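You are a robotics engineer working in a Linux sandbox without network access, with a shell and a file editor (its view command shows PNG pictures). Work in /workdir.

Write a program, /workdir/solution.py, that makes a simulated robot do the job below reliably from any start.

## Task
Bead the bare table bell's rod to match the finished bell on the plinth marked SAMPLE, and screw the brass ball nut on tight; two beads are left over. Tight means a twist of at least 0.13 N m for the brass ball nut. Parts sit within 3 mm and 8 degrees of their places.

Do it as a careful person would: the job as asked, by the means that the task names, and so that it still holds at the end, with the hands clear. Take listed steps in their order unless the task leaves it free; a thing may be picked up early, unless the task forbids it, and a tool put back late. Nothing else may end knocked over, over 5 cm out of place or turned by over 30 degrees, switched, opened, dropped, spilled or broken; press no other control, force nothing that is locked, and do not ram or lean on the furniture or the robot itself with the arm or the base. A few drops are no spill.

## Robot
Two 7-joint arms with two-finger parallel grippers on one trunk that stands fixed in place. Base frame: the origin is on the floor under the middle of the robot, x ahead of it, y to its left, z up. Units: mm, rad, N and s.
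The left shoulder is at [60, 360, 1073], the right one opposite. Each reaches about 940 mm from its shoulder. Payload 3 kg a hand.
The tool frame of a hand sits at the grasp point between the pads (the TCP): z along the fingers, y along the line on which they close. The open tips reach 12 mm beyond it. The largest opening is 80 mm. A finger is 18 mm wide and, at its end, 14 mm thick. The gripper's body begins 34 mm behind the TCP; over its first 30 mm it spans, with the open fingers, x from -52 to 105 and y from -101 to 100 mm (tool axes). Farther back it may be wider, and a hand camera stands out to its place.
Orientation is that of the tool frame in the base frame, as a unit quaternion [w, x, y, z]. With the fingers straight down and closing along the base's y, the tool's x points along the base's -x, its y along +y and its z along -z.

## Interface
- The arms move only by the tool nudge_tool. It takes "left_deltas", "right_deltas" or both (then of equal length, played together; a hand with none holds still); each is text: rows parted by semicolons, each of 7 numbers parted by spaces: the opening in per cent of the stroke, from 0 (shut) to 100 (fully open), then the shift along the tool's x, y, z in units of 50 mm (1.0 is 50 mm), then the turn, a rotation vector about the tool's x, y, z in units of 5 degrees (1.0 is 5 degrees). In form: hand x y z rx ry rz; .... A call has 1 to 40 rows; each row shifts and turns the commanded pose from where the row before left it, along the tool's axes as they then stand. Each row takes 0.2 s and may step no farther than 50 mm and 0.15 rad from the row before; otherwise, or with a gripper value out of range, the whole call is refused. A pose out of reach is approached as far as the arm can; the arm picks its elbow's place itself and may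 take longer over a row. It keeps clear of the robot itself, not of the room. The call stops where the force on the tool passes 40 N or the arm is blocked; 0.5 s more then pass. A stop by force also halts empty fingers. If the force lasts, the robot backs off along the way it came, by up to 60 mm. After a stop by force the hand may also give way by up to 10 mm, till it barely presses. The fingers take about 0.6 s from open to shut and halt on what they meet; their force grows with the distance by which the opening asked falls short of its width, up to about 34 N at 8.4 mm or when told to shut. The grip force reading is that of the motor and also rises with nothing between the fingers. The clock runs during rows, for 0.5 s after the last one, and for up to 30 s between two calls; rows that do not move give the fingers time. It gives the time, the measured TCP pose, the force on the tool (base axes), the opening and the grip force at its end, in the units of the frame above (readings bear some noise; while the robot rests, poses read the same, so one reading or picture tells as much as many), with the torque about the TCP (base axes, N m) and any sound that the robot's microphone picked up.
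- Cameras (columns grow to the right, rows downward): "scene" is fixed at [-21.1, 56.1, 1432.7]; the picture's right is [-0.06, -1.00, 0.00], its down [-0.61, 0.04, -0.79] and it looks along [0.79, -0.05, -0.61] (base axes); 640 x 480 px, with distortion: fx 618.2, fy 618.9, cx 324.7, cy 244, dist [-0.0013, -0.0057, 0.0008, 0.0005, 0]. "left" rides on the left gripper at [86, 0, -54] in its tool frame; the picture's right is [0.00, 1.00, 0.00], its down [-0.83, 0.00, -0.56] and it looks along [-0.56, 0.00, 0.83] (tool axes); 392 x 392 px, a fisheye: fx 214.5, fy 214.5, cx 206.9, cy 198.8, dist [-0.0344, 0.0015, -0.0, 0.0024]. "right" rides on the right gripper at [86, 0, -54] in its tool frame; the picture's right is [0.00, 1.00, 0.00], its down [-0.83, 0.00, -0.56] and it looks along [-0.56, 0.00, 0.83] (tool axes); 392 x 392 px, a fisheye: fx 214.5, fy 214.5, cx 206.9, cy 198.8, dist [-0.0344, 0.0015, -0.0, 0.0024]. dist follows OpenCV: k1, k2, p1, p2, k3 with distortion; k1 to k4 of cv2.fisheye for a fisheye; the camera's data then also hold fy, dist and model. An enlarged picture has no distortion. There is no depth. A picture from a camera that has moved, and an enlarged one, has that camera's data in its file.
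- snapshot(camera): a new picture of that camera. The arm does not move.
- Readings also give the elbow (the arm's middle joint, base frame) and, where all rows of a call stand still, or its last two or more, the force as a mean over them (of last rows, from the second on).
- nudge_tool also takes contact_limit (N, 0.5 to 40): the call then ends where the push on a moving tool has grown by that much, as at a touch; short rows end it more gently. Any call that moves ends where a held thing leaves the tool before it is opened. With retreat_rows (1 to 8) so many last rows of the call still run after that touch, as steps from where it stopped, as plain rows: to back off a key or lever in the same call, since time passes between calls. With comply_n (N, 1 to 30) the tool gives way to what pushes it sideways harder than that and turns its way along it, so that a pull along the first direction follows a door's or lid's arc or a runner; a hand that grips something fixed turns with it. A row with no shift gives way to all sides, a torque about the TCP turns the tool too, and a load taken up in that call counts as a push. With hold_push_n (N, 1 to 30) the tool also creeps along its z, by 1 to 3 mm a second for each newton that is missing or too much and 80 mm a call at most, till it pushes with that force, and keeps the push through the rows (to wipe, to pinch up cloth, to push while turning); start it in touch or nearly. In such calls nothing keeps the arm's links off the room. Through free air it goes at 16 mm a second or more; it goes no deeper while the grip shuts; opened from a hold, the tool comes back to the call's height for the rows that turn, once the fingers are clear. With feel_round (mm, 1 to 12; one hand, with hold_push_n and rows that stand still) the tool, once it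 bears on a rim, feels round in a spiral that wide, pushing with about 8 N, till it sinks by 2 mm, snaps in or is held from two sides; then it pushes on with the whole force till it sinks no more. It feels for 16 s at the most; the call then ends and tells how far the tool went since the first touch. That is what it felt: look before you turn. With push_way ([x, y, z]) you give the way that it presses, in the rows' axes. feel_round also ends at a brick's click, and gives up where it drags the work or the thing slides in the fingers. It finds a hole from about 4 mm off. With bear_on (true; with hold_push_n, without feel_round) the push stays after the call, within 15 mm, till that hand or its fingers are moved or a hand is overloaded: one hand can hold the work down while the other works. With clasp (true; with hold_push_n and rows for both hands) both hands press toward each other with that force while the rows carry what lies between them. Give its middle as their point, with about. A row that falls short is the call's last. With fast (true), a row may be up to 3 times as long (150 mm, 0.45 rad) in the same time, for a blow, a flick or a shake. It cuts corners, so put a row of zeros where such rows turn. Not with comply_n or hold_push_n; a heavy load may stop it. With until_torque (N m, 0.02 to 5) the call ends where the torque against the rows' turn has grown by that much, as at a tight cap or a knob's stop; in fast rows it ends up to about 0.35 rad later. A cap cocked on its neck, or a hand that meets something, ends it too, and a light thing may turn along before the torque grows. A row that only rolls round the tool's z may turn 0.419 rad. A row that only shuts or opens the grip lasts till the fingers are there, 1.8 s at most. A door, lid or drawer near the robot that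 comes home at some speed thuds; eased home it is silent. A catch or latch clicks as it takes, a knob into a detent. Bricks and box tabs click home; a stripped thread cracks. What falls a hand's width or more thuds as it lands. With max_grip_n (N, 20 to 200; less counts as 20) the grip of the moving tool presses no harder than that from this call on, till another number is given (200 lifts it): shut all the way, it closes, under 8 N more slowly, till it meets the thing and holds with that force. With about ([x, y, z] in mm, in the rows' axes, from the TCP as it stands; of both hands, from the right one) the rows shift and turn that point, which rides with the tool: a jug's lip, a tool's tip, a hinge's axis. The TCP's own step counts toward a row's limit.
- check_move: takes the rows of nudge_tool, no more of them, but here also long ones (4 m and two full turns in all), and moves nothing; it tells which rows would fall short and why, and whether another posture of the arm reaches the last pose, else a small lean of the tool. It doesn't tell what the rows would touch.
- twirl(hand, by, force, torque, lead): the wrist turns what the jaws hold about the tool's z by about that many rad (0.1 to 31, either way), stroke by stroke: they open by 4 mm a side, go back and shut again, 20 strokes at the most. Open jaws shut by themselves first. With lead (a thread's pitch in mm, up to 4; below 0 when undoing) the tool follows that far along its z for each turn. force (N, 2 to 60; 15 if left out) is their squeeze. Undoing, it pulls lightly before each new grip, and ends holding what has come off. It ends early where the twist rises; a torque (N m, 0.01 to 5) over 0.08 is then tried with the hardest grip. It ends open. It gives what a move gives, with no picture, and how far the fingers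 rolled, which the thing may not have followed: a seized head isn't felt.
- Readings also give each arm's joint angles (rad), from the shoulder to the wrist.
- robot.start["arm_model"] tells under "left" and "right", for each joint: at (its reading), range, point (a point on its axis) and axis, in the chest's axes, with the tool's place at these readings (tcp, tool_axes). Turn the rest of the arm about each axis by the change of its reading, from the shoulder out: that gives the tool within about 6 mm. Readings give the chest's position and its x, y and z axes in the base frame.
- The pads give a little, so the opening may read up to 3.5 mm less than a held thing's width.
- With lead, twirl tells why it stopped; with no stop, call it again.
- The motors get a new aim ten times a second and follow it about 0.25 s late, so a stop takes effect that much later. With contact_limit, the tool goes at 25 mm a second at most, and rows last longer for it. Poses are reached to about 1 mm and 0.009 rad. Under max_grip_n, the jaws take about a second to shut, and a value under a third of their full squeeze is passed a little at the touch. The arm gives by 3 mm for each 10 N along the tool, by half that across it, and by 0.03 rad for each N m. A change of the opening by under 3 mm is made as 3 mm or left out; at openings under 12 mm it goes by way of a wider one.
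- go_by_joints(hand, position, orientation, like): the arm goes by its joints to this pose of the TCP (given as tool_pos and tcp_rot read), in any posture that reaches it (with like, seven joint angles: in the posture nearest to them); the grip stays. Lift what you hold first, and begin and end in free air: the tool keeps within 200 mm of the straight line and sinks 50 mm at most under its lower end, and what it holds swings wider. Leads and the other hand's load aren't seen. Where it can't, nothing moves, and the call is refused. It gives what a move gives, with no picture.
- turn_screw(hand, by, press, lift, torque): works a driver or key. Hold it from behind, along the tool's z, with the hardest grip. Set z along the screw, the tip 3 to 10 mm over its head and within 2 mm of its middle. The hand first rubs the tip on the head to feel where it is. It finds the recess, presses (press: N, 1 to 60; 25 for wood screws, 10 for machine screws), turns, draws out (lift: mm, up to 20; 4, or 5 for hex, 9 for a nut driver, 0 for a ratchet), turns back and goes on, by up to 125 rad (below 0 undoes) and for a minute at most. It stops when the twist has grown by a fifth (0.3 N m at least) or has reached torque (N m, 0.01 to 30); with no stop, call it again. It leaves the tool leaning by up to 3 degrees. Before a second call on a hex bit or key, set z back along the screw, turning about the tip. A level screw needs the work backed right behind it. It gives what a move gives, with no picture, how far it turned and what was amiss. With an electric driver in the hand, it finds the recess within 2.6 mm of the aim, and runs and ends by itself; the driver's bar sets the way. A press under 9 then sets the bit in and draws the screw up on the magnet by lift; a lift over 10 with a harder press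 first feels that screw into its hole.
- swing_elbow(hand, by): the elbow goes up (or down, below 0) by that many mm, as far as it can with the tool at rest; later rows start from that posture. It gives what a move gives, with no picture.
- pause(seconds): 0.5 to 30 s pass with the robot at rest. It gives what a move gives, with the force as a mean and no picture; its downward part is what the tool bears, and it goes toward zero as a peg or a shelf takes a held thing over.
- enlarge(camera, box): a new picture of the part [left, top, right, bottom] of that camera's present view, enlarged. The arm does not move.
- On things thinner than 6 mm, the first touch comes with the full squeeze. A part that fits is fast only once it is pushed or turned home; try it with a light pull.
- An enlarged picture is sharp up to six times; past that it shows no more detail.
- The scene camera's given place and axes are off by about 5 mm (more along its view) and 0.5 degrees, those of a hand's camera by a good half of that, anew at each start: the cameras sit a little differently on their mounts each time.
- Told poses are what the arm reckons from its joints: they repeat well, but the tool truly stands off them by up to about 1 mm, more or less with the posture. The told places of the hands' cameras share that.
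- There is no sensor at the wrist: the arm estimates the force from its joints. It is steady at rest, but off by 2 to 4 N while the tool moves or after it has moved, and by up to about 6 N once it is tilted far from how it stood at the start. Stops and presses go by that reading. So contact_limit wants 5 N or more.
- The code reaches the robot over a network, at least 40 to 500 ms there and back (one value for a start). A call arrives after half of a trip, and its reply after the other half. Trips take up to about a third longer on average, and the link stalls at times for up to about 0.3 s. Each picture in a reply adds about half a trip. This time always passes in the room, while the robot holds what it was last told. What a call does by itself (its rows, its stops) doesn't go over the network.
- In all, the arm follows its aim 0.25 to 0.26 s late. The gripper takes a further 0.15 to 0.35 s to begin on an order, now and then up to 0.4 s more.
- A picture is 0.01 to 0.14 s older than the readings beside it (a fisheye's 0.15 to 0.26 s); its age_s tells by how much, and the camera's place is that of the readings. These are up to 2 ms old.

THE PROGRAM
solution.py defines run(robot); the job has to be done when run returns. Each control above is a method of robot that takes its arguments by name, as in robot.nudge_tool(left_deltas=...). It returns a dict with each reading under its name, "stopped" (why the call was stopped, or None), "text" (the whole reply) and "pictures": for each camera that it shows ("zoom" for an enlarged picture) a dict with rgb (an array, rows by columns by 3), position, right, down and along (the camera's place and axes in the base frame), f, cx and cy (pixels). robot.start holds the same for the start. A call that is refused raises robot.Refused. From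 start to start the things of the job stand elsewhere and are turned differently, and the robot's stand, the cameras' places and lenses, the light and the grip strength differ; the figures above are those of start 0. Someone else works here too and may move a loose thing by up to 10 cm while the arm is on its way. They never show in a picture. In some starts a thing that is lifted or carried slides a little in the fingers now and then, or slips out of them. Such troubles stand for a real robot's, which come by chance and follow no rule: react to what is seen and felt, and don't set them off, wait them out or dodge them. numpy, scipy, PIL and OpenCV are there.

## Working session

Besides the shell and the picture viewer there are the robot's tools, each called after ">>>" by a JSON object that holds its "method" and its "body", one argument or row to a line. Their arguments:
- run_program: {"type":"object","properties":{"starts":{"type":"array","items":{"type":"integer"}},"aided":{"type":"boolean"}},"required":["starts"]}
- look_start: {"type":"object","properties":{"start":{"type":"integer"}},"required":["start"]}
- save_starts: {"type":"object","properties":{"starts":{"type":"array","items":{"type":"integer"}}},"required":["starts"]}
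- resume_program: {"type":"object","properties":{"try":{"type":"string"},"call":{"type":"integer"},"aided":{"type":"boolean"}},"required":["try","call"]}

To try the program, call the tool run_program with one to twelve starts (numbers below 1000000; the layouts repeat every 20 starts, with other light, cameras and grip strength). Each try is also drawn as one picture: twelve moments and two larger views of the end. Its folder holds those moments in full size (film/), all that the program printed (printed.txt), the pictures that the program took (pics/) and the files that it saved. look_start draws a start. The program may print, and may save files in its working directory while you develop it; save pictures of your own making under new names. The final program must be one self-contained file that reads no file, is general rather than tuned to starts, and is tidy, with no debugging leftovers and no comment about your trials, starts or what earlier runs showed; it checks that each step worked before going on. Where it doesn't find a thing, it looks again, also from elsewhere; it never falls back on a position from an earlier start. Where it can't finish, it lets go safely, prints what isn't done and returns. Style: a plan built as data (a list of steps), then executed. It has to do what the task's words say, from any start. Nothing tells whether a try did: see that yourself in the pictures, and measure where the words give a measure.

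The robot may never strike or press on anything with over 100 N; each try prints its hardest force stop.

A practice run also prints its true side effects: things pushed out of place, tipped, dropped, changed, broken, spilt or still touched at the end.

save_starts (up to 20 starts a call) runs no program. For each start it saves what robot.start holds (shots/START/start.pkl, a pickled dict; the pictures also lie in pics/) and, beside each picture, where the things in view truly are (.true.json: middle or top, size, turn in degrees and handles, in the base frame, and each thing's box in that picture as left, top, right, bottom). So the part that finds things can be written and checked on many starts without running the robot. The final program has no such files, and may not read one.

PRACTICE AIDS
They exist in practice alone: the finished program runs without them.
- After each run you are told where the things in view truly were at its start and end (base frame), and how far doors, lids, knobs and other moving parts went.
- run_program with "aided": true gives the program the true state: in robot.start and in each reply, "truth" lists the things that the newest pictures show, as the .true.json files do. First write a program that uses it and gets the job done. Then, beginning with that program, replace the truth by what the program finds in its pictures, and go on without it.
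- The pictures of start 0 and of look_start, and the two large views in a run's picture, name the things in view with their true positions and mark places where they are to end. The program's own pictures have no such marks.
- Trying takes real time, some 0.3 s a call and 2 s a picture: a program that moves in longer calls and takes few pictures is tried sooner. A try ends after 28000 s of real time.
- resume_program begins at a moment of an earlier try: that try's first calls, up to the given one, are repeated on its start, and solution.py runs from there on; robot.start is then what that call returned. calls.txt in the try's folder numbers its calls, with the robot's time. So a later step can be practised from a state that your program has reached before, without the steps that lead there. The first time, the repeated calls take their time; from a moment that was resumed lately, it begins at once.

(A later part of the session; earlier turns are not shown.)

```bash
cd /workdir && ls -la && cat build.py && cat src/a_core.py
```

```text
total 160
drwxr-xr-x  9 agent agent  4096 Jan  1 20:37 .
drwxr-xr-x 22 root  root   4096 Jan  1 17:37 ..
-rw-r--r--  1 agent agent  3967 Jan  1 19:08 base.py
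-rw-r--r--  1 agent agent   241 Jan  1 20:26 build.py
drwxr-xr-x  2 agent agent  4096 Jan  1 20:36 dev
-rw-r--r--  1 agent agent  1603 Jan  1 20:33 dl.py
-rw-r--r--  1 agent agent 24705 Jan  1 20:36 lib.py
-rw-r--r--  1 agent agent   732 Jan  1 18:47 mont.py
-rw-r--r--  1 agent agent   602 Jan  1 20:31 mounts.pkl
-rw-r--r--  1 agent agent   877 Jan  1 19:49 ortho.py
drwxr-xr-x  2 agent agent  4096 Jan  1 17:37 pics
drwxr-xr-x 39 agent agent  4096 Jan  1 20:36 runs
drwxr-xr-x 22 agent agent  4096 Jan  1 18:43 shots
-rw-r--r--  1 agent agent 26482 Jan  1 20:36 solution.py
drwxr-xr-x  2 agent agent  4096 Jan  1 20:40 src
-rw-r--r--  1 agent agent  2031 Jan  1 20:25 st1.py
-rw-r--r--  1 agent agent  1543 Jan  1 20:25 st2.py
-rw-r--r--  1 agent agent   776 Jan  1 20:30 st3.py
drwxr-xr-x  3 agent agent  4096 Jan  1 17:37 start0
-rw-r--r--  1 agent agent  1308 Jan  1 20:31 t_cal.py
-rw-r--r--  1 agent agent   555 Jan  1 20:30 t_col.py
-rw-r--r--  1 agent agent  1019 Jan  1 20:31 t_fin.py
-rw-r--r--  1 agent agent  1387 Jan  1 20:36 t_kin.py
-rw-r--r--  1 agent agent   515 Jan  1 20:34 t_kin2.py
-rw-r--r--  1 agent agent   485 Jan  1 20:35 t_kin3.py
-rw-r--r--  1 agent agent  1083 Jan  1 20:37 t_kin4.py
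drwxr-xr-x  2 agent agent  4096 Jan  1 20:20 v
import sys,glob
parts=sorted(glob.glob('/workdir/src/*.py'))
extra=sys.argv[1:]
s=''.join(open(p).read() for p in parts)
open('/workdir/lib.py','w').write(s)
for e in extra: s+='\n\n'+open(e).read()
open('/workdir/solution.py','w').write(s)
"""Bead the bare table bell like the sample and screw its ball nut on tight.

Units are mm, degrees, N and N m; places are in the robot's base frame.
"""
from collections import namedtuple
from dataclasses import dataclass, field
from functools import cached_property
from itertools import permutations

import cv2
import numpy as np
from scipy.optimize import least_squares
from scipy.spatial.transform import Rotation

# ---------------------------------------------------------------- geometry

UP = np.array([0.0, 0.0, 1.0])
Pose = namedtuple("Pose", "pos yaw tilt", defaults=(0.0,))


class Trouble(Exception):
    """A step could not be done."""


def unit(v):
    return v / np.maximum(np.linalg.norm(v, axis=-1, keepdims=True), 1e-9)


def at(place, z):
    """The point above or below a place, at height z."""
    return np.array([place[0], place[1], z], float)


def apart(a, b):
    """Horizontal distance between two places."""
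    return float(np.hypot(a[0] - b[0], a[1] - b[1]))


def heading(yaw):
    return np.array([np.cos(np.radians(yaw)), np.sin(np.radians(yaw)), 0.0])


def bearing(v):
    return float(np.degrees(np.arctan2(v[1], v[0])))


def wrap(angle):
    return (angle + 180.0) % 360.0 - 180.0


def between(a, b):
    """Angle between two unit vectors."""
    return float(np.degrees(np.arccos(np.clip(a @ b, -1, 1))))


def basis(axis):
    """A rotation matrix whose third column is the axis."""
    x = unit(np.cross([0.0, 1.0, 0.0] if abs(axis[1]) < 0.9 else [1.0, 0.0, 0.0], axis))
    return np.column_stack([x, np.cross(axis, x), axis])


def attitude(yaw, tilt=0.0):
    """Tool orientation: fingers down, the camera looking toward yaw; a tilt above 0 lifts the camera."""
    return Rotation.from_euler("ZY", [yaw, 180.0 + tilt], degrees=True).as_matrix()


def ramp(x, zero, one):
    """0 at zero, 1 at one, linear in between."""
    return np.clip((x - zero) / (one - zero), 0.0, 1.0)


def bell_curve(x, width):
    return np.exp(-0.5 * (x / width) ** 2)


# ---------------------------------------------------------------- hands

STROKE = 80.0
FINGER_TIP = 12.0
SHOULDER = {"left": (60.0, 360.0), "right": (60.0, -360.0)}
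WRIST_MIDDLE = {"left": -45.0, "right": 45.0}  # yaw, from the arm's bearing, halfway between the wrist's stops
WRIST_PLAY = 152.0
CAMERA_PLACE = np.array([86.0, 0.0, -54.0])
CAMERA_AXES = Rotation.from_euler("YZ", [-34.26, 90.0], degrees=True).as_matrix()


class Link:
    """The robot and its latest readings."""

    def __init__(self, robot):
        self.robot = robot
        self.reply = robot.start

    def call(self, control, **arguments):
        self.reply = getattr(self.robot, control)(**arguments)
        return self.reply


class Hand:
    """One arm with its gripper and camera."""

    def __init__(self, link, side):
        self.link, self.side = link, side
        self.opening = STROKE
        self.bias = np.zeros(3)  # from the arm's readings to the finer pose that comes with a picture
        self.yaw = 0.0
        self.moved = False
        self.lens = link.robot.start["pictures"][side]
        self.mount = np.zeros(6)  # the camera's true shift (mm) and turn (rad) from its told place
        self.casts = []

    def read(self, name):
        return np.array(self.link.reply[f"{self.side}_{name}"], float)

    @property
    def pos(self):
        return self.read("tool_pos") + self.bias

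    @property
    def rot(self):
        return Rotation.from_quat(np.roll(self.read("tcp_rot"), -1)).as_matrix()

    @property
    def width(self):
        return float(self.read("width"))

    @property
    def pose(self):
        rot = self.rot
        yaw = self.yaw + wrap(bearing(rot[:, 1]) - 90.0 - self.yaw)
        return Pose(self.pos, yaw, float(np.degrees(np.arctan2(rot[2, 0], -rot[2, 2]))))

    def span(self, place):
        return apart(place, SHOULDER[self.side])

    def middle_yaw(self, place):
        return bearing(np.subtract(place[:2], SHOULDER[self.side])) + WRIST_MIDDLE[self.side]

    def wrist_yaw(self, place, yaw):
        """The yaw as the wrist can take it at that place, or None."""
        middle = self.middle_yaw(place)
        return middle + wrap(yaw - middle) if abs(wrap(yaw - middle)) <= WRIST_PLAY else None

    def rows(self, poses, step, turn):
        """Rows that lead from the measured pose through the poses."""
        rows, start, pos, rot = [], self.pose, self.pos, self.rot
        for goal in poses:
            way = np.subtract(goal.pos, start.pos)
            angle = np.hypot(goal.yaw - start.yaw, goal.tilt - start.tilt)
            count = int(max(1, np.ceil(np.linalg.norm(way) / step), np.ceil(angle / turn)))
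            for share in np.arange(1, count + 1) / count:
                new_pos = start.pos + share * way
                new_rot = attitude(start.yaw + share * (goal.yaw - start.yaw),
                                   start.tilt + share * (goal.tilt - start.tilt))
                twist = Rotation.from_matrix(rot.T @ new_rot).as_rotvec(degrees=True)
                rows.append([*(rot.T @ (new_pos - pos)), *twist])
                pos, rot = new_pos, new_rot
            start = goal
        return rows

    def deltas(self, rows):
        """Rows of shifts (mm) and turns (degrees) as the robot takes them."""
        grip = 100.0 * self.opening / STROKE
        scaled = np.array(rows, float) / [50, 50, 50, 5, 5, 5]
        return {f"{self.side}_deltas": "; ".join(" ".join(f"{v:.5f}" for v in (grip, *row)) for row in scaled)}

    def nudge(self, rows, **options):
        """Play rows; returns why they were stopped, or None."""
        self.moved = True
        for first in range(0, len(rows), 40):
            stopped = self.link.call("nudge_tool", **self.deltas(rows[first:first + 40]), **options)["stopped"]
            if stopped:
                return stopped
        return None

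    def reaches(self, *poses):
        rows = self.rows(poses, 100.0, 25.0)
        return len(rows) <= 40 and "fall short" not in self.link.robot.check_move(**self.deltas(rows))["text"]

    def move(self, *poses, touch=None, step=40.0):
        """Go through the poses, with touch only until the push grows by that much; returns a stop's reason."""
        rows = self.rows(poses, step, 7.0)
        stopped = self.nudge(rows, **({"contact_limit": touch} if touch else {}))
        self.yaw = poses[-1].yaw
        return stopped

    def settle(self, pose, within=0.3):
        """Work off the last fraction of a millimetre."""
        for _ in range(5):
            if apart(self.pos, pose.pos) <= within and abs(self.pos[2] - pose.pos[2]) <= 0.7:
                break
            self.move(pose)

    def grip(self, opening):
        self.opening = float(np.clip(opening, 0.0, STROKE))
        self.nudge([[0.0] * 6])

    def picture(self, point, radius):
        """An enlarged picture of what lies within radius of the point."""
        rot, lens = self.rot, self.lens
        x, y, z = (rot @ CAMERA_AXES).T @ (point - self.pos - rot @ CAMERA_PLACE)
        off = np.arctan2(np.hypot(x, y), z)
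        off *= 1.0 + sum(k * off ** (2 * i + 2) for i, k in enumerate(lens["dist"]))
        middle = np.array([lens["cx"], lens["cy"]]) + lens["f"] * off * unit(np.array([x, y]))
        size = len(lens["rgb"])
        half = int(np.clip(lens["f"] * np.arctan2(radius, np.linalg.norm([x, y, z])), size / 12 + 1, size / 4))
        u, v = np.clip(middle, half, size - half).astype(int).tolist()
        return self.enlarge([u - half, v - half, u + half, v + half])

    def enlarge(self, box):
        if self.moved:
            self.link.call("pause", seconds=0.8)
            self.moved = False
        view = View(self.link.robot.enlarge(camera=self.side, box=box)["pictures"]["zoom"], self)
        self.bias = view.tool_pos - self.read("tool_pos")
        return view
```

```bash
cd /workdir && cat src/b_view.py && cat src/c_parts.py
```

```text
# ---------------------------------------------------------------- pictures

WOOD_HUE = 34.0
WOOD_BRIGHTNESS = [0.0, 0.40, 0.60, 0.75, 0.85, 0.93, 1.0]
WOOD_SATURATION = [0.55, 0.53, 0.47, 0.41, 0.32, 0.20, 0.10]
HUES = {"red": (-14, 15, 0.45), "teal": (152, 198, 0.33), "blue": (204, 250, 0.25), "purple": (262, 325, 0.25)}


def wood_gains(rgb):
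    """The channel gains that give the picture's wood its usual colour, as a list that is empty without wood."""
    image = rgb[::4, ::4].astype(np.float32) / 255.0
    hue, saturation, _ = np.moveaxis(cv2.cvtColor(image, cv2.COLOR_RGB2HSV), -1, 0)
    level = image.mean(axis=-1)
    wood = (hue > 20) & (hue < 48) & (saturation > 0.32) & (saturation < 0.7) & (level > 0.25) & (level < 0.7)
    if wood.mean() < 0.15:
        return []
    usual = 1.0 - np.outer(np.interp(level[wood], WOOD_BRIGHTNESS, WOOD_SATURATION), [0.0, 1.0 - WOOD_HUE / 60, 1.0])
    gains = np.percentile(usual * image[wood][:, :1] / image[wood], 60, axis=0)
    return [gains / gains.min()]


class View:
    """An enlarged picture from a hand's camera."""

    def __init__(self, picture, hand):
        self.rgb = picture["rgb"]
        self.f, self.middle = picture["f"], np.array([picture["cx"], picture["cy"]], float)
        self.told_place = np.array(picture["position"], float)
        self.told_axes = np.column_stack([picture[k] for k in ("right", "down", "along")]).astype(float)
        self.tool_rot = self.told_axes @ CAMERA_AXES.T
        self.tool_pos = self.told_place - self.tool_rot @ CAMERA_PLACE
        self.remount(hand.mount)
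        hand.casts += wood_gains(self.rgb)
        self.gains = np.median(hand.casts, axis=0) if hand.casts else np.ones(3)

    def remount(self, mount):
        self.place = self.told_place + self.told_axes @ mount[:3]
        self.axes = self.told_axes @ Rotation.from_rotvec(mount[3:]).as_matrix()

    def pixels(self, points):
        local = (points - self.place) @ self.axes
        return local[..., :2] / np.maximum(local[..., 2:], 1e-3) * self.f + self.middle

    def shows(self, points, margin=0.0):
        uv = self.pixels(points)
        return ((uv >= margin) & (uv <= len(self.rgb) - 1 - margin)).all(axis=-1)

    def sample(self, image, points):
        """The image's values where the points appear."""
        uv = np.clip(self.pixels(points), -9, 2 * len(self.rgb)).astype(np.float32)
        values = cv2.remap(image, uv.reshape(-1, uv.shape[-2], 2), None, cv2.INTER_LINEAR,
                           borderMode=cv2.BORDER_REPLICATE)
        return values.reshape(uv.shape[:-1] + image.shape[2:])

    def across(self, points):
        """Two unit vectors square to the line of sight at each point."""
        sight = unit(points - self.place)
        side = unit(np.cross(self.axes[:, 1], sight))
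        return side, np.cross(sight, side)

    @cached_property
    def smooth(self):
        return cv2.GaussianBlur(np.minimum(self.rgb * self.gains / 255.0, 1.0).astype(np.float32), (0, 0), 0.9)

    @cached_property
    def tones(self):
        """Log brightness and two tints: things differ in these more than shadows do."""
        r, g, b = np.moveaxis(self.smooth, -1, 0)
        level = (r + g + b) / 3 + 0.08
        return np.dstack([0.6 * np.log(level), 1.2 * (r - g) / level, 1.2 * (g - b) / level])

    @cached_property
    def colours(self):
        """For each colour's name, how far each pixel has it, from 0 to 1."""
        hue, saturation, _ = np.moveaxis(cv2.cvtColor(self.smooth, cv2.COLOR_RGB2HSV), -1, 0)
        hue = (hue + 30.0) % 360.0 - 30.0
        level = self.smooth.mean(axis=-1)

        def hues(low, high):
            return ramp(hue, low - 4, low + 2) * ramp(hue, high + 4, high - 2)

        rich = saturation / np.interp(level, WOOD_BRIGHTNESS, WOOD_SATURATION)
        lit = ramp(level, 0.04, 0.08)
        maps = {name: hues(low, high) * ramp(saturation, least - 0.1, least + 0.05) * lit
                for name, (low, high, least) in HUES.items()}
        maps["gold"] = hues(28, 60) * ramp(rich, 1.22, 1.42) * lit
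        maps["white"] = ramp(rich, 0.78, 0.58) * ramp(level, 0.16, 0.28) * (1 - hues(80, 330) * ramp(saturation, 0.1, 0.2))
        maps["felt"] = hues(76, 148) * ramp(saturation, 0.1, 0.18) * ramp(saturation, 0.6, 0.5)
        maps["wood"] = hues(24, 66) * ramp(rich, 0.55, 0.75) * ramp(rich, 1.42, 1.22)
        return {name: image.astype(np.float32) for name, image in maps.items()}

    def ring(self, colour, points, radius, count=12):
        """The mean of a colour on a ring round each point."""
        side, down = self.across(points)
        turns = np.linspace(0, 2 * np.pi, count, endpoint=False)
        ring = points[:, None] + radius * (np.cos(turns)[:, None] * side[:, None] + np.sin(turns)[:, None] * down[:, None])
        return self.sample(self.colours[colour], ring).mean(axis=1)

    def spot(self, kind, points):
        """How much each point looks like the middle of such a part: its colour inside and not around."""
        inside = self.ring(kind.colour, points, 0.5 * kind.radius, 8) + self.ring(kind.colour, points, 0.75 * kind.radius)
        return inside / 2 - self.ring(kind.colour, points, 1.25 * kind.radius, 16)

    def edges(self, points, normals, reach):
        """For each point, the offset along its normal of the best edge within reach, and that edge's strength."""
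        pixel = np.linalg.norm(points[0] - self.place) / self.f
        pitch = max(0.7 * pixel, reach / 16)
        offsets = np.arange(-int(reach / pitch) - 3, int(reach / pitch) + 4) * pitch
        tones = self.sample(self.tones, points[:, None] + offsets[:, None] * normals[:, None])
        steps = np.linalg.norm(tones[:, 4:] + tones[:, 3:-1] - tones[:, 1:-3] - tones[:, :-4], axis=-1) / 2
        offsets, rows = offsets[2:-2], np.arange(len(points))
        peaks = (steps[:, 1:-1] >= steps[:, :-2]) & (steps[:, 1:-1] >= steps[:, 2:])
        best = 1 + np.argmax(peaks * np.sqrt(steps[:, 1:-1]) * bell_curve(offsets[1:-1], 0.8 * reach), axis=1)
        before, top, after = (steps[rows, best + k] for k in (-1, 0, 1))
        shift = np.clip(0.5 * (after - before) / np.maximum(2 * top - before - after, 1e-6), -1, 1)
        strength = ramp(top, 0.015, 0.12) * peaks[rows, best - 1] * self.shows(points, 2)
        return offsets[best] + shift * pitch, strength


# ---------------------------------------------------------------- the parts and how they lie

TABLE = 760.0
HOLE = 3.2


@dataclass(frozen=True)
class Kind:
    """A turned part: its profile as (radius, height) about its middle, and the ends that have a hole."""
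    name: str
    colour: str
    profile: tuple
    ends: tuple = (-1, 1)
    reversible: bool = True

    @cached_property
    def radius(self):
        return max(r for r, _ in self.profile)

    @cached_property
    def foot(self):
        return -self.profile[0][1]

    @cached_property
    def height(self):
        return self.profile[-1][1] + self.foot

    @cached_property
    def skin(self):
        return np.concatenate([circle(r, z, 36) for r, z in self.profile])

    def end(self, side):
        return self.profile[0 if side < 0 else -1][1]

    def depth(self, axis):
        """How far it reaches below its middle with its axis so."""
        return max(r * np.hypot(axis[0], axis[1]) - z * axis[2] for r, z in self.profile)


def circle(radius, z, count):
    turns = np.linspace(0, 2 * np.pi, count, endpoint=False)
    return np.column_stack([radius * np.cos(turns), radius * np.sin(turns), np.full(count, z)])


def ball(radius, low, high):
    angles = np.linspace(np.arcsin(low / radius), np.arcsin(high / radius), 13)
    return tuple(zip(radius * np.cos(angles), radius * np.sin(angles)))


FACETED = ((5.9, -10.0), (10.3, -3.6), (10.3, 3.6), (5.9, 10.0))
COLLAR = Kind("brass collar", "gold", ((11.0, -5.0), (11.0, 1.0), (5.5, 5.0)), reversible=False)
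RED = Kind("red bead", "red", ball(13.0, -11.0, 11.0))
WHITE = Kind("white disc", "white", ((8.7, -5.0), (10.05, -2.5), (10.5, 0.0), (10.05, 2.5), (8.7, 5.0)))
TEAL = Kind("teal bead", "teal", FACETED)
PURPLE = Kind("purple bead", "purple", FACETED)
YELLOW = Kind("yellow bead", "gold", ball(9.5, -7.5, 7.5))
BLUE = Kind("blue bead", "blue", ball(9.5, -7.5, 7.5))
NUT = Kind("ball nut", "gold", ball(11.0, -9.0, 11.0), ends=(-1,), reversible=False)
BEADS = (COLLAR, RED, WHITE, WHITE, TEAL, PURPLE, YELLOW, BLUE)
KINDS = (*dict.fromkeys(BEADS), NUT)


@dataclass
class Part:
    """A part as seen: where its middle is, where its axis points and how well that fits the pictures."""
    kind: Kind
    centre: np.ndarray
    axis: np.ndarray = field(default_factory=UP.copy)
    score: float = 0.0

    def place(self, points):
        return self.centre + points @ basis(self.axis).T

    def outline(self, view, count=48):
        """Evenly spaced points on the outline that the view has of the part."""
        skin = self.place(self.kind.skin)
        uv = view.pixels(skin).astype(np.float32)
        hull = cv2.convexHull(uv, returnPoints=False)[:, 0]
        hull = np.append(hull, hull[0])
        run = np.append(0.0, np.cumsum(np.linalg.norm(np.diff(uv[hull], axis=0), axis=1)))
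        marks = np.linspace(0, run[-1], count, endpoint=False)
        return np.column_stack([np.interp(marks, run, skin[hull, k]) for k in range(3)])

    def open_end(self, view):
        """The end whose hole the view looks into and how squarely, or None."""
        for side in self.kind.ends:
            facing = side * self.axis @ unit(view.place - self.centre - self.kind.end(side) * self.axis)
            if facing > 0.2:
                return side, facing
        return None


def outward(loop, view):
    """Normals of a closed curve, square to the line of sight."""
    normals = unit(np.cross(loop - view.place, np.roll(loop, -1, axis=0) - np.roll(loop, 1, axis=0)))
    return normals * np.sign(np.sum(normals * (loop - loop.mean(axis=0))))


def solve(blocks, spreads):
    """Robust least squares over blocks of (rows, values, weights); spreads keep each unknown near zero."""
    rows, values, weights = (np.concatenate(column) for column in zip(*blocks))
    trust = weights
    for scale in (0.8, 0.4, 0.25, 0.2):
        normal = rows.T @ (rows * trust[:, None]) / 0.5 ** 2 + np.diag(1.0 / np.square(spreads))
        answer = np.linalg.solve(normal, rows.T @ (trust * values) / 0.5 ** 2)
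        trust = weights / (1 + ((rows @ answer - values) / scale) ** 2)
    return answer


def refine(part, views, reaches, turning=True, spread=(5.0, 5.0, 5.0), hidden=None):
    """Move the part till its outline and its hole's rim lie on the views' edges; scores the result."""
    centre, axis = part.centre, part.axis
    for reach in reaches:
        part = Part(part.kind, centre, axis)
        frame, blocks, labels = basis(axis), [], []
        for number, view in enumerate(views):
            loops = [(part.outline(view), 1.0)]
            if end := part.open_end(view):
                loops.append((part.place(circle(HOLE, part.kind.end(end[0]), 16)), 0.5 * end[1]))
            for curve, (loop, weight) in enumerate(loops):
                normals = outward(loop, view)
                offsets, strength = view.edges(loop, normals, reach)
                seen = np.ones(len(loop)) if hidden is None else 1.0 - hidden(loop, view)
                rows = np.zeros((len(loop), 7 + 2 * len(views)))
                rows[:, :3] = normals
                rows[:, 3:5] = np.cross(loop - centre, normals) @ frame[:, :2]
                rows[:, 5 + curve] = 1.0
                rows[:, 7 + 2 * number:9 + 2 * number] = normals @ np.column_stack(view.across(centre))
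                blocks.append((rows, offsets, weight * strength * seen))
                labels.append((curve, strength, seen))
        slack = 0.15 if len(views) > 1 else 1e-3
        step = solve(blocks, [*spread, *[0.3 if turning else 1e-5] * 2, 0.05, 0.15, *[slack] * (2 * len(views))])
        centre, axis = centre + step[:3], Rotation.from_rotvec(frame[:, :2] @ step[3:5]).apply(axis)
    agreeing = [(strength * bell_curve(rows @ step - offsets, 0.25))[seen > 0]
                for (rows, offsets, _), (curve, strength, seen) in zip(blocks, labels) if curve == 0]
    part = Part(part.kind, centre, axis)
    part.edge = float(np.concatenate(agreeing).mean())
    part.hole = hole_evidence(part, views)
    part.score = part.edge + part.hole
    return part


def darkness(view, middles, frame):
    """How much darker than their surroundings holes at these places are, from -1 to 1."""
    light = [view.sample(view.tones, middles[:, None] + circle(r, 0.0, 12) @ frame.T)[..., 0] for r in (1.9, 4.6)]
    return np.clip(np.median(light[1] - light[0], axis=-1) / 0.2, -1, 1)


def hole_evidence(part, views):
    """Above 0 where the views show the holes that they should, below 0 where these are missing."""
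    total = 0.0
    for view in views:
        if end := part.open_end(view):
            middle = part.centre + part.kind.end(end[0]) * part.axis
            total += min(1.0, 1.6 * end[1]) * (darkness(view, middle[None], basis(part.axis))[0] - 0.3)
    return 0.4 * total / len(views)


def grid(centre, reach, pitch):
    steps = np.arange(-reach, reach + pitch / 2, pitch)
    return centre + np.stack(np.meshgrid(steps, steps, [0.0], indexing="ij"), axis=-1).reshape(-1, 3)


def nearest_to_rays(views, points):
    """The place nearest to the lines of sight from the views through the points."""
    planes = [np.eye(3) - np.outer(*[unit(point - view.place)] * 2) for view, point in zip(views, points)]
    pull = 1e-3 * np.eye(3)
    return np.linalg.solve(sum(planes) + pull, sum(p @ x for p, x in zip(planes, points)) + pull @ points[0])


def spot_near(kind, view, guess, reach):
    """The likeliest middle of such a part near the guess, at the guess's height, and its score."""
    points = grid(guess, reach, max(0.7, reach / 25))
    scores = view.spot(kind, points) * view.shows(points, 8)
    best = np.argmax(scores - 0.1 * np.linalg.norm(points - guess, axis=1) / reach)
    close = (scores > 0.9 * scores[best]) & (np.linalg.norm(points - points[best], axis=1) < 6)
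    return (points[close].mean(axis=0) if close.any() else guess), float(scores[best])


def directions(count):
    """Unit vectors spread evenly from straight up to straight down."""
    z = np.linspace(1, -1, count)
    turns = 2.39996 * np.arange(count)
    return np.column_stack([np.sqrt(1 - z * z) * np.cos(turns), np.sqrt(1 - z * z) * np.sin(turns), z])


def fit(kind, views, centre):
    """The pose of such a part near centre that suits the views best."""
    axes = directions(80)[:44 if kind.reversible else None]
    tries = sorted((refine(Part(kind, centre, axis), views, (2.0, 1.2)) for axis in axes), key=lambda p: -p.score)
    seeds = tries[:5] + [Part(kind, centre)]
    part = max((refine(seed, views, (1.5, 1.0, 0.8, 0.8)) for seed in seeds), key=lambda p: p.score)
    if kind.reversible and part.axis[2] < 0:
        part.axis = -part.axis
    return part


# ---------------------------------------------------------------- where the hands' cameras really sit

def pad_edges(view, side):
    """Two edges of an open finger's black pad, each as points and its direction, in the base frame."""
    run = np.linspace(0.0, 1.0, 10)[:, None]
    lines = (([9.0, 49.0, -4.0], [0.0, 0.0, 11.0]), ([-7.0, 47.0, -6.0], [14.0, 0.0, 0.0]))
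    return [(view.tool_pos + (np.multiply(first, [1, side, 1]) + run * way) @ view.tool_rot.T, view.tool_rot @ way)
            for first, way in lines]


def camera_shift(views):
    """The camera's shift from its told place, found by the open fingers' pads; views are one for each finger."""
    edges = []
    for side, view in zip((-1, 1), views):
        for points, way in pad_edges(view, side):
            normals = unit(np.cross(points - view.place, way))
            edges.append((view, points, normals * np.sign(side * normals[0] @ view.tool_rot[:, 1])))
    steps = np.arange(-10.0, 10.1, 0.8)
    shifts = np.stack(np.meshgrid(steps, steps, steps), axis=-1).reshape(-1, 1, 3)
    contrast = [np.median(view.sample(view.tones, points + 0.9 * normals - shifts)[..., 0]
                          - view.sample(view.tones, points - 0.9 * normals - shifts)[..., 0], axis=1)
                for view, points, normals in edges]
    fits = np.minimum(contrast, 0.2).sum(axis=0)
    shift = shifts[np.argmax(fits - 1e-3 * np.linalg.norm(shifts[:, 0], axis=1)), 0]
    for reach in (1.5, 0.6, 0.4):
        blocks = [(normals, *view.edges(points - shift, normals, reach)) for view, points, normals in edges]
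        shift = shift - solve(blocks, [5.0] * 3)
    if min(np.median(block[2]) for block in blocks) < 0.5 or max(np.median(abs(block[1])) for block in blocks) > 0.2:
        return None
    return views[0].told_axes.T @ shift
```

```bash
cd /workdir; ls dev runs; cat dev/common.py dl.py mont.py
```

```text
dev:
collect2.py
common.py
kin.py

runs:
002_start1
003_start1
004_start1
005_start1
006_start6
007_start6
008_start6
009_start6
010_start6
011_start6
012_start6
013_start6
014_start6
015_start6
016_start6
017_start21
017_start22
017_start23
017_start25
017_start31
017_start32
017_start33
017_start34
018_start40
018_start44
018_start47
018_start48
018_start49
018_start50
019_start47
019_start48
020_start48
021_start47
021_start48
021_start50
022_start47
022_start50
import pickle
np.set_printoptions(precision=2,suppress=True,linewidth=170)
class Spy:
    """records pictures with truth"""
    def __init__(s,robot): s._r=robot; s.D=[]; s.T={}; s.tag=''; s.last=robot.start
    def __getattr__(s,k):
        a=getattr(s._r,k)
        if not callable(a) or k in('Refused','check_move'): return a
        def f(**kw):
            z=a(**kw)
            if k=='enlarge':
                p=dict(z['pictures']['zoom']); p['rgb']=cv2.imencode('.png',p['rgb'])[1]; h=kw['camera']; r=s.last
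                s.D.append(dict(tag=s.tag,hand=h,pic=p,truth=z.get('truth'),t=r['t'],
                    pose=(np.array(r.get(h+'_tool_pos',[0,0,0])),Rotation.from_quat(np.roll(r.get(h+'_tcp_rot',[1,0,0,0]),-1)).as_matrix()),width=r.get(h+'_width'),q=r.get(h+'_joint angles')))
            elif 'right_tool_pos' in z: s.last=z
            return z
        return f
    def save(s): pickle.dump(s.D,open('data.pkl','wb'))
    def true(s,name,cam='scene'): return [t for t in s._r.snapshot(camera=cam)['truth'] if name in t['name']]
import pickle,cv2,numpy as np,glob
def load(n,run='*'):
    f=sorted(glob.glob('/workdir/runs/%s_start%d/data.pkl'%(run,n)))[-1]
    D=pickle.load(open(f,'rb'))
    for d in D:
        d['pic']['rgb']=cv2.imdecode(d['pic']['rgb'],1)
        for k in('position','right','down','along'): d['pic'][k]=np.array(d['pic'][k],float)
    return views(D)
import lib
class FH:
    def __init__(s): s.mount=np.zeros(6); s.casts=[]
def views(D):
    H={'left':FH(),'right':FH()}
    for d in D:
        if d['tag']!='full': d['v']=lib.View(d['pic'],H[d['hand']])
    return D
def V(d): return d['v']
KN={'brass collar':lib.COLLAR,'large red bead':lib.RED,'white disc bead':lib.WHITE,'teal faceted bead':lib.TEAL,'purple faceted bead':lib.PURPLE,'small yellow bead':lib.YELLOW,'small blue bead':lib.BLUE,'brass ball nut':lib.NUT}
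def draw(v,parts,text='',crop=None,size=300):
    im=cv2.resize(v.rgb[...,::-1],None,fx=3,fy=3,interpolation=cv2.INTER_CUBIC)
    for p in parts:
        L=[p.outline(v)]
        e=p.open_end(v)
        if e: L.append(p.place(lib.circle(lib.HOLE,p.kind.end(e[0]),16)))
        for l in L:
            for u in v.pixels(l): cv2.circle(im,(int(u[0]*3+1),int(u[1]*3+1)),1,(255,0,255),-1)
    if crop:
        u=v.pixels(parts[0].centre)*3; r=int(3*crop*v.f/np.linalg.norm(parts[0].centre-v.place))
        im=cv2.getRectSubPix(im,(2*r,2*r),(float(u[0]),float(u[1])))
    im=cv2.resize(im,(size,size),interpolation=cv2.INTER_AREA)
    for i,t in enumerate(text.split('\n')): cv2.putText(im,t,(2,12+13*i),0,0.42,(0,0,0),3); cv2.putText(im,t,(2,12+13*i),0,0.42,(255,255,255),1)
    return im
import sys,cv2,numpy as np,os
def mont(files,out,cols=4,size=392):
    ims=[]
    for f in files:
        im=cv2.imread(f) if isinstance(f,str) else f
        s=size/max(im.shape[:2]); im=cv2.resize(im,None,fx=s,fy=s,interpolation=cv2.INTER_AREA if s<1 else cv2.INTER_CUBIC)
        c=np.zeros((size,size,3),np.uint8); c[:im.shape[0],:im.shape[1]]=im[:size,:size]
        if isinstance(f,str): cv2.putText(c,os.path.basename(f)[:-4],(3,14),0,0.5,(0,0,255),1)
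        ims.append(c)
    while len(ims)%cols: ims.append(np.zeros((size,size,3),np.uint8))
    cv2.imwrite(out,np.vstack([np.hstack(ims[i:i+cols]) for i in range(0,len(ims),cols)]))
if __name__=='__main__': mont(sys.argv[4:],sys.argv[1],int(sys.argv[2]),int(sys.argv[3]))
```

```bash
cd /workdir && cat dev/collect2.py dev/kin.py; cat base.py; cat t_cal.py t_kin.py
```

```text
import pickle
def run(robot):
    L=Link(robot); H={s:Hand(L,s) for s in('left','right')}; D=[]; T={}
    oe=robot.enlarge; last={}
    class RB:
        def __getattr__(s,k): return getattr(robot,k)
        def enlarge(s,**k):
            z=oe(**k); last['z']=z
            for t in z.get('truth') or []: T[(t['name'],tuple(t['centre']))]=t
            return z
    L.robot=RB()
    def keep(tag,h,v,**k):
        z=last['z']; p=dict(z['pictures']['zoom']); p['rgb']=cv2.imencode('.png',p['rgb'])[1]
        D.append(dict(tag=tag,hand=h.side,pic=p,pose=(h.pos,h.rot),width=h.width,truth=z.get('truth'),**k))
    for h in H.values():
        for s in(-1,1): keep('finger',h,h.picture(h.pos+h.rot@[9,s*47,-3],12))
    R,Lf=H['right'],H['left']
    for h,y in((Lf,230),(R,-230),(R,0)):
        h.opening=0
        if y==0: Lf.move(Pose(np.array([430,430,1050.]),0))
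        h.move(Pose(np.array([520,y,1050.]),0))
        for x in(60,200):
            for yy in(10,130): keep('survey',h,h.enlarge([x,yy,x+150,yy+150]))
    R.grip(80)
    Ts=list(T.values())
    def get(n): return np.array([t for t in Ts if t['name']==n][0]['centre'],float)
    B=get('bare table bell'); S=get('finished sample bell')
    P=max([get('purple faceted bead'),get('small blue bead')],key=lambda p:apart(p,B)); name='purple' if apart(P,get('purple faceted bead'))<1 else 'blue'
    for yaw in(-60,10,80,150):
        R.move(Pose(at(P,975),yaw)); keep('cal',R,R.picture(P,40),at=P,name=name)
    for tilt in (25,-15):
        if R.reaches(Pose(at(P,975),10,tilt)): R.move(Pose(at(P,975),10,tilt)); keep('cal',R,R.picture(P,40),at=P,name=name)
    R.move(Pose(at(P,975),10))
    if apart(P,B)>135:
        for z in (860,815):
            for yaw in(-60,10,80,150):
                R.move(Pose(at(P,z),yaw)); keep('cal',R,R.picture(P,25),at=P,name=name)
        R.move(Pose(at(P,975),150))
    R.move(Pose(at(B,985),-30)); keep('bell',R,R.picture(at(B,830),80)); 
    T2=[t for t in last['z']['truth'] if t['name']=='bare table bell']; B=np.array(T2[0]['centre'],float)
    for yaw in(-30,60,150):
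        R.move(Pose(at(B,940),yaw)); keep('tip',R,R.picture(at(B,900),20),at=B)
    R.move(Pose(at(B,985),30))
    for yaw in(-10,50):
        R.move(Pose(at(S,975)-110*heading(yaw),yaw)); keep('sample',R,R.picture(at(S,885),75),at=S)
    pickle.dump(D,open('data.pkl','wb'))
def run(robot):
    S=Spy(robot); L=Link(S); R=Hand(L,'right'); Lf=Hand(L,'left')
    S.tag='finger'
    for s in(-1,1): R.picture(R.pos+R.rot@[9,s*47,-3],12)
    Lf.move(Pose(np.array([430,430,1050.]),0))
    R.move(Pose(np.array([560,0,1050.]),0)); P=np.array(S.true('purple','right')[0]['centre'],float)
    R.move(Pose(at(P,975),-60)); 
    S.tag='far'
    for yaw in (-50,70,190):
        R.move(Pose(at(P,975),yaw)); R.picture(P,40)
    S.tag='yaw'
    for yaw in (190,130,70,10,-50):
        R.move(Pose(at(P,815),yaw)); R.picture(P,18)
    S.tag='shift'
    for d in([0,25,0],[0,-25,0],[0,0,-30],[0,0,30]):
        R.move(Pose(at(P,815)+attitude(yaw)@d,yaw)); R.picture(P,18)
    for d in S.D: d['at']=P
    S.save()
import numpy as np, cv2, pickle
from scipy.spatial.transform import Rotation as Rot
def qR(q): return Rot.from_quat([q[1],q[2],q[3],q[0]]).as_matrix()
def Rq(R):
    q=Rot.from_matrix(R).as_quat(); return [q[3],q[0],q[1],q[2]]
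DOWN=np.diag([-1.,1,-1])
def ori(yaw=0,tilt=0):
    return Rot.from_euler('z',yaw,degrees=True).as_matrix()@DOWN@Rot.from_euler('y',tilt,degrees=True).as_matrix()
def pose(r,h): return np.array(r[h+'_tool_pos'],float),qR(r[h+'_tcp_rot'])
def rows(p0,R0,p1,R1,g,step=40,astep=0.13,extra=0):
    rv=Rot.from_matrix(R0.T@R1).as_rotvec()
    n=int(max(1,np.ceil(np.linalg.norm(p1-p0)/step),np.ceil(np.linalg.norm(rv)/astep)))
    out=[];R=R0
    for i in range(n):
        d=R.T@(p1-p0)/n
        out.append([g,*(d/50),*(np.degrees(rv/n)/5)])
        R=R@Rot.from_rotvec(rv/n).as_matrix()
    out+=[[g,0,0,0,0,0,0]]*extra
    return out
def txt(rs): return '; '.join(' '.join('%.5f'%v for v in r) for r in rs)
def project(c,P):
    P=np.atleast_2d(P)-c['position']
    X=np.stack([P@c['right'],P@c['down'],P@c['along']],1)
    if c.get('model')=='fisheye':
        r=np.hypot(X[:,0],X[:,1]);th=np.arctan2(r,X[:,2]);k=c['dist']
        d=th*(1+k[0]*th**2+k[1]*th**4+k[2]*th**6+k[3]*th**8)
        u=X[:,:2]*(d/np.maximum(r,1e-9))[:,None]
    else: u=X[:,:2]/X[:,2:]
    return u*[c['f'],c.get('fy',c['f'])]+[c['cx'],c['cy']]
class Bot:
    def __init__(s,robot): s.rb=robot; s.r=robot.start; s.n=0; s.g={'left':100,'right':100}; s.log=[]
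    def go(s,h,p,R,g=None,extra=1,step=40,**k):
        if g is not None: s.g[h]=g
        p0,R0=pose(s.r,h)
        rs=rows(p0,R0,np.array(p,float),R,s.g[h],step=step,extra=extra)
        s.r=s.rb.nudge_tool(**{h+'_deltas':txt(rs)},**k)
        p1,R1=pose(s.r,h)
        if s.r['stopped'] or k: print('go',h,np.round(p,1),'err',np.round(p1-p,1),np.round(np.degrees(Rot.from_matrix(R1@R.T).as_rotvec()),2),s.r['stopped'],'F',s.r[h+'_force'],'w',s.r[h+'_width'],'t',s.r['t'],list(s.r['pictures']))
        return s.r
    def zoom(s,cam,c,P,half,name):
        u=project(c,P)[0]
        z=s.rb.enlarge(camera=cam,box=[max(0,int(u[0]-half)),max(0,int(u[1]-half)),min(c["rgb"].shape[1],int(u[0]+half)),min(c["rgb"].shape[0],int(u[1]+half))])
        p=z['pictures']['zoom']
        pickle.dump((p,{k:v for k,v in s.r.items() if k!='pictures'}),open(name+'.pkl','wb'))
        cv2.imwrite(name+'.png',p['rgb'][...,::-1])
        return z
def best_yaw(P,obst,pref=0,board=None,rad=11):
    best=None
    for yaw in range(-80,101,10):
        R=ori(yaw,0); cl=1e9
        for O,r in obst:
            q=R.T@np.array([O[0]-P[0],O[1]-P[1],0])
            for (x0,x1,y1) in [(-32,32,101),(-52,105,20)]:
                cl=min(cl,np.hypot(max(x0-q[0],q[0]-x1,0),max(abs(q[1])-y1,0))-r)
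        if board is not None:
            for x in (-9,9):
                for y in (rad,rad+20,-rad,-rad-20):
                    q=P+R@[x,y,0]-board
                    cl=min(cl,4*(max(abs(q[0]),abs(q[1]))-82.5))
        s=min(cl,20)-abs(yaw-pref)*0.02
        if best is None or s>best[0]: best=(s,yaw,cl)
    return best[1]
def fine(b,h,p,R,tol=0.3):
    for i in range(5):
        if np.linalg.norm((pose(b.r,h)[0]-p)[:2])<tol and abs(pose(b.r,h)[0][2]-p[2])<0.8: break
        b.go(h,p,R,extra=0)
def grip(b,h,g,**k):
    b.g[h]=g; b.r=b.rb.nudge_tool(**{h+'_deltas':'%f 0 0 0 0 0 0'%g},**k); print('grip',g,b.r[h+'_width'],b.r[h+'_finger_force'],b.r['t'],b.r['stopped'])
def snd(r): return [l for l in r['text'].split('\n') if not l.startswith(('left_','right_','chest','t:','right joints','left joints'))]
def show(b,tag,robot=None):
    r=b.r; s=''
    if robot:
        T=robot.snapshot(camera='scene')['truth']
        s=[(x['centre'],x['yaw'],x['tilt']) for x in T if x['name'] in('bare table bell','brass ball nut')]
    print(tag,r['t'],r['right_tool_pos'],'q7',r['right_joint angles'][6],'F',r['right_force'],'M',r['right_wrist_torque'],'w',r['right_width'],[l[:150] for l in snd(r) if not l.startswith('truth')],s)
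from dl import *
from lib import *
from mont import mont
np.set_printoptions(precision=2,suppress=True,linewidth=160)
ims=[];M={}
for n in (40,44,47,48,49,50):
    D=load(n); C=[d for d in D if d['tag']=='cal']; kind={'purple':PURPLE,'blue':BLUE}[C[0]['name']]
    obs=[]
    for d in C:
        v=d['v']; c,s=spot_near(kind,v,d['at'],12)
        p=refine(Part(kind,c),[v],(2,1.2,.8,.8),turning=False)
        obs.append(v.pixels(p.centre)); d['dist']=np.linalg.norm(p.centre-v.place)
        if n in(44,48): ims.append(draw(v,[p],'%.2f %.2f'%(p.edge,p.hole),crop=17,size=240))
    def res(x,sel=None):
        r=[]
        for i,(d,o) in enumerate(zip(C,obs)):
            if sel is not None and i not in sel: continue
            v=d['v']; v.remount(np.r_[x[:3],np.radians(x[3:6])]); r+=list((v.pixels(x[6:])-o)*np.linalg.norm(x[6:]-v.place)/v.f)
        return np.r_[r,x[:3]/3*.1,x[3:6]/.3*.1]
    s=least_squares(res,np.r_[np.zeros(6),C[0]['at']]); x=s.x; r=res(x)[:-6].reshape(-1,2)
    M[n]=np.r_[x[:3],np.radians(x[3:6])]
    print(n,len(C),'mount',x[:6],'P-at',x[6:]-C[0]['at'],'rms',r.std().round(2)); print('   ',r[:,0],'\n   ',r[:,1]); print('    size-depth err',np.array([d['dist']-np.linalg.norm(x[6:]-d['v'].place) for d in C]))
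pickle.dump(M,open('mounts.pkl','wb'))
mont(ims,'v/a.png',7,240)
from dl import *
from lib import *
np.set_printoptions(precision=2,suppress=True,linewidth=160)
def cam(D,h='right'):
    F=[d for d in D if d['tag']=='finger' and d['hand']==h][:2]
    return camera_shift([d['v'] for d in F])
if __name__=='__main__':
 M=pickle.load(open('mounts.pkl','rb'))
 for n in M:
    D=load(n,'018'); m=M[n]
    # finger-equivalent shift of bundle mount
    q=CAMERA_AXES.T@(np.array([2,0,-3.])-CAMERA_PLACE)
    print(n,'finger',cam(D),'bundle-equiv',m[:3]+np.cross(m[3:],q),'diff tool',CAMERA_AXES@(m[:3]+np.cross(m[3:],q)-cam(D)))
 for n in (47,50):
  D=load(n,'022'); t=cam(D); C=D[2:]; obs=[]
  for d in C:
    v=d['v']; v.remount(np.r_[t,0,0,0]); c,s=spot_near(PURPLE,v,d['at'],8)
    p=refine(Part(PURPLE,c),[v],(2,1.2,.8,.8),turning=False); obs.append(v.pixels(p.centre)); d['dist']=np.linalg.norm(p.centre-v.place)
  for free in (0,1):
   def res(x):
     r=[]; rot=np.radians(x[3:6])
     for d,o in zip(C,obs):
        v=d['v']; v.remount(np.r_[t-np.cross(rot,q)+CAMERA_AXES.T@x[:3],rot]); r+=list((v.pixels(x[6:])-o)*np.linalg.norm(x[6:]-v.place)/v.f)
     return np.r_[r,x[:3]*(.05 if free else 100),x[3:6]/.3*.1]
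   x=least_squares(res,np.r_[np.zeros(6),C[0]['at']]).x; r=res(x)[:-6].reshape(-1,2)
   print(n,x[:6],x[6:]-C[0]['at'],'\n  ',r[:,0],'\n  ',r[:,1])
  print('   size',np.array([d['dist']-np.linalg.norm(x[6:]-d['v'].place) for d in C]))
```

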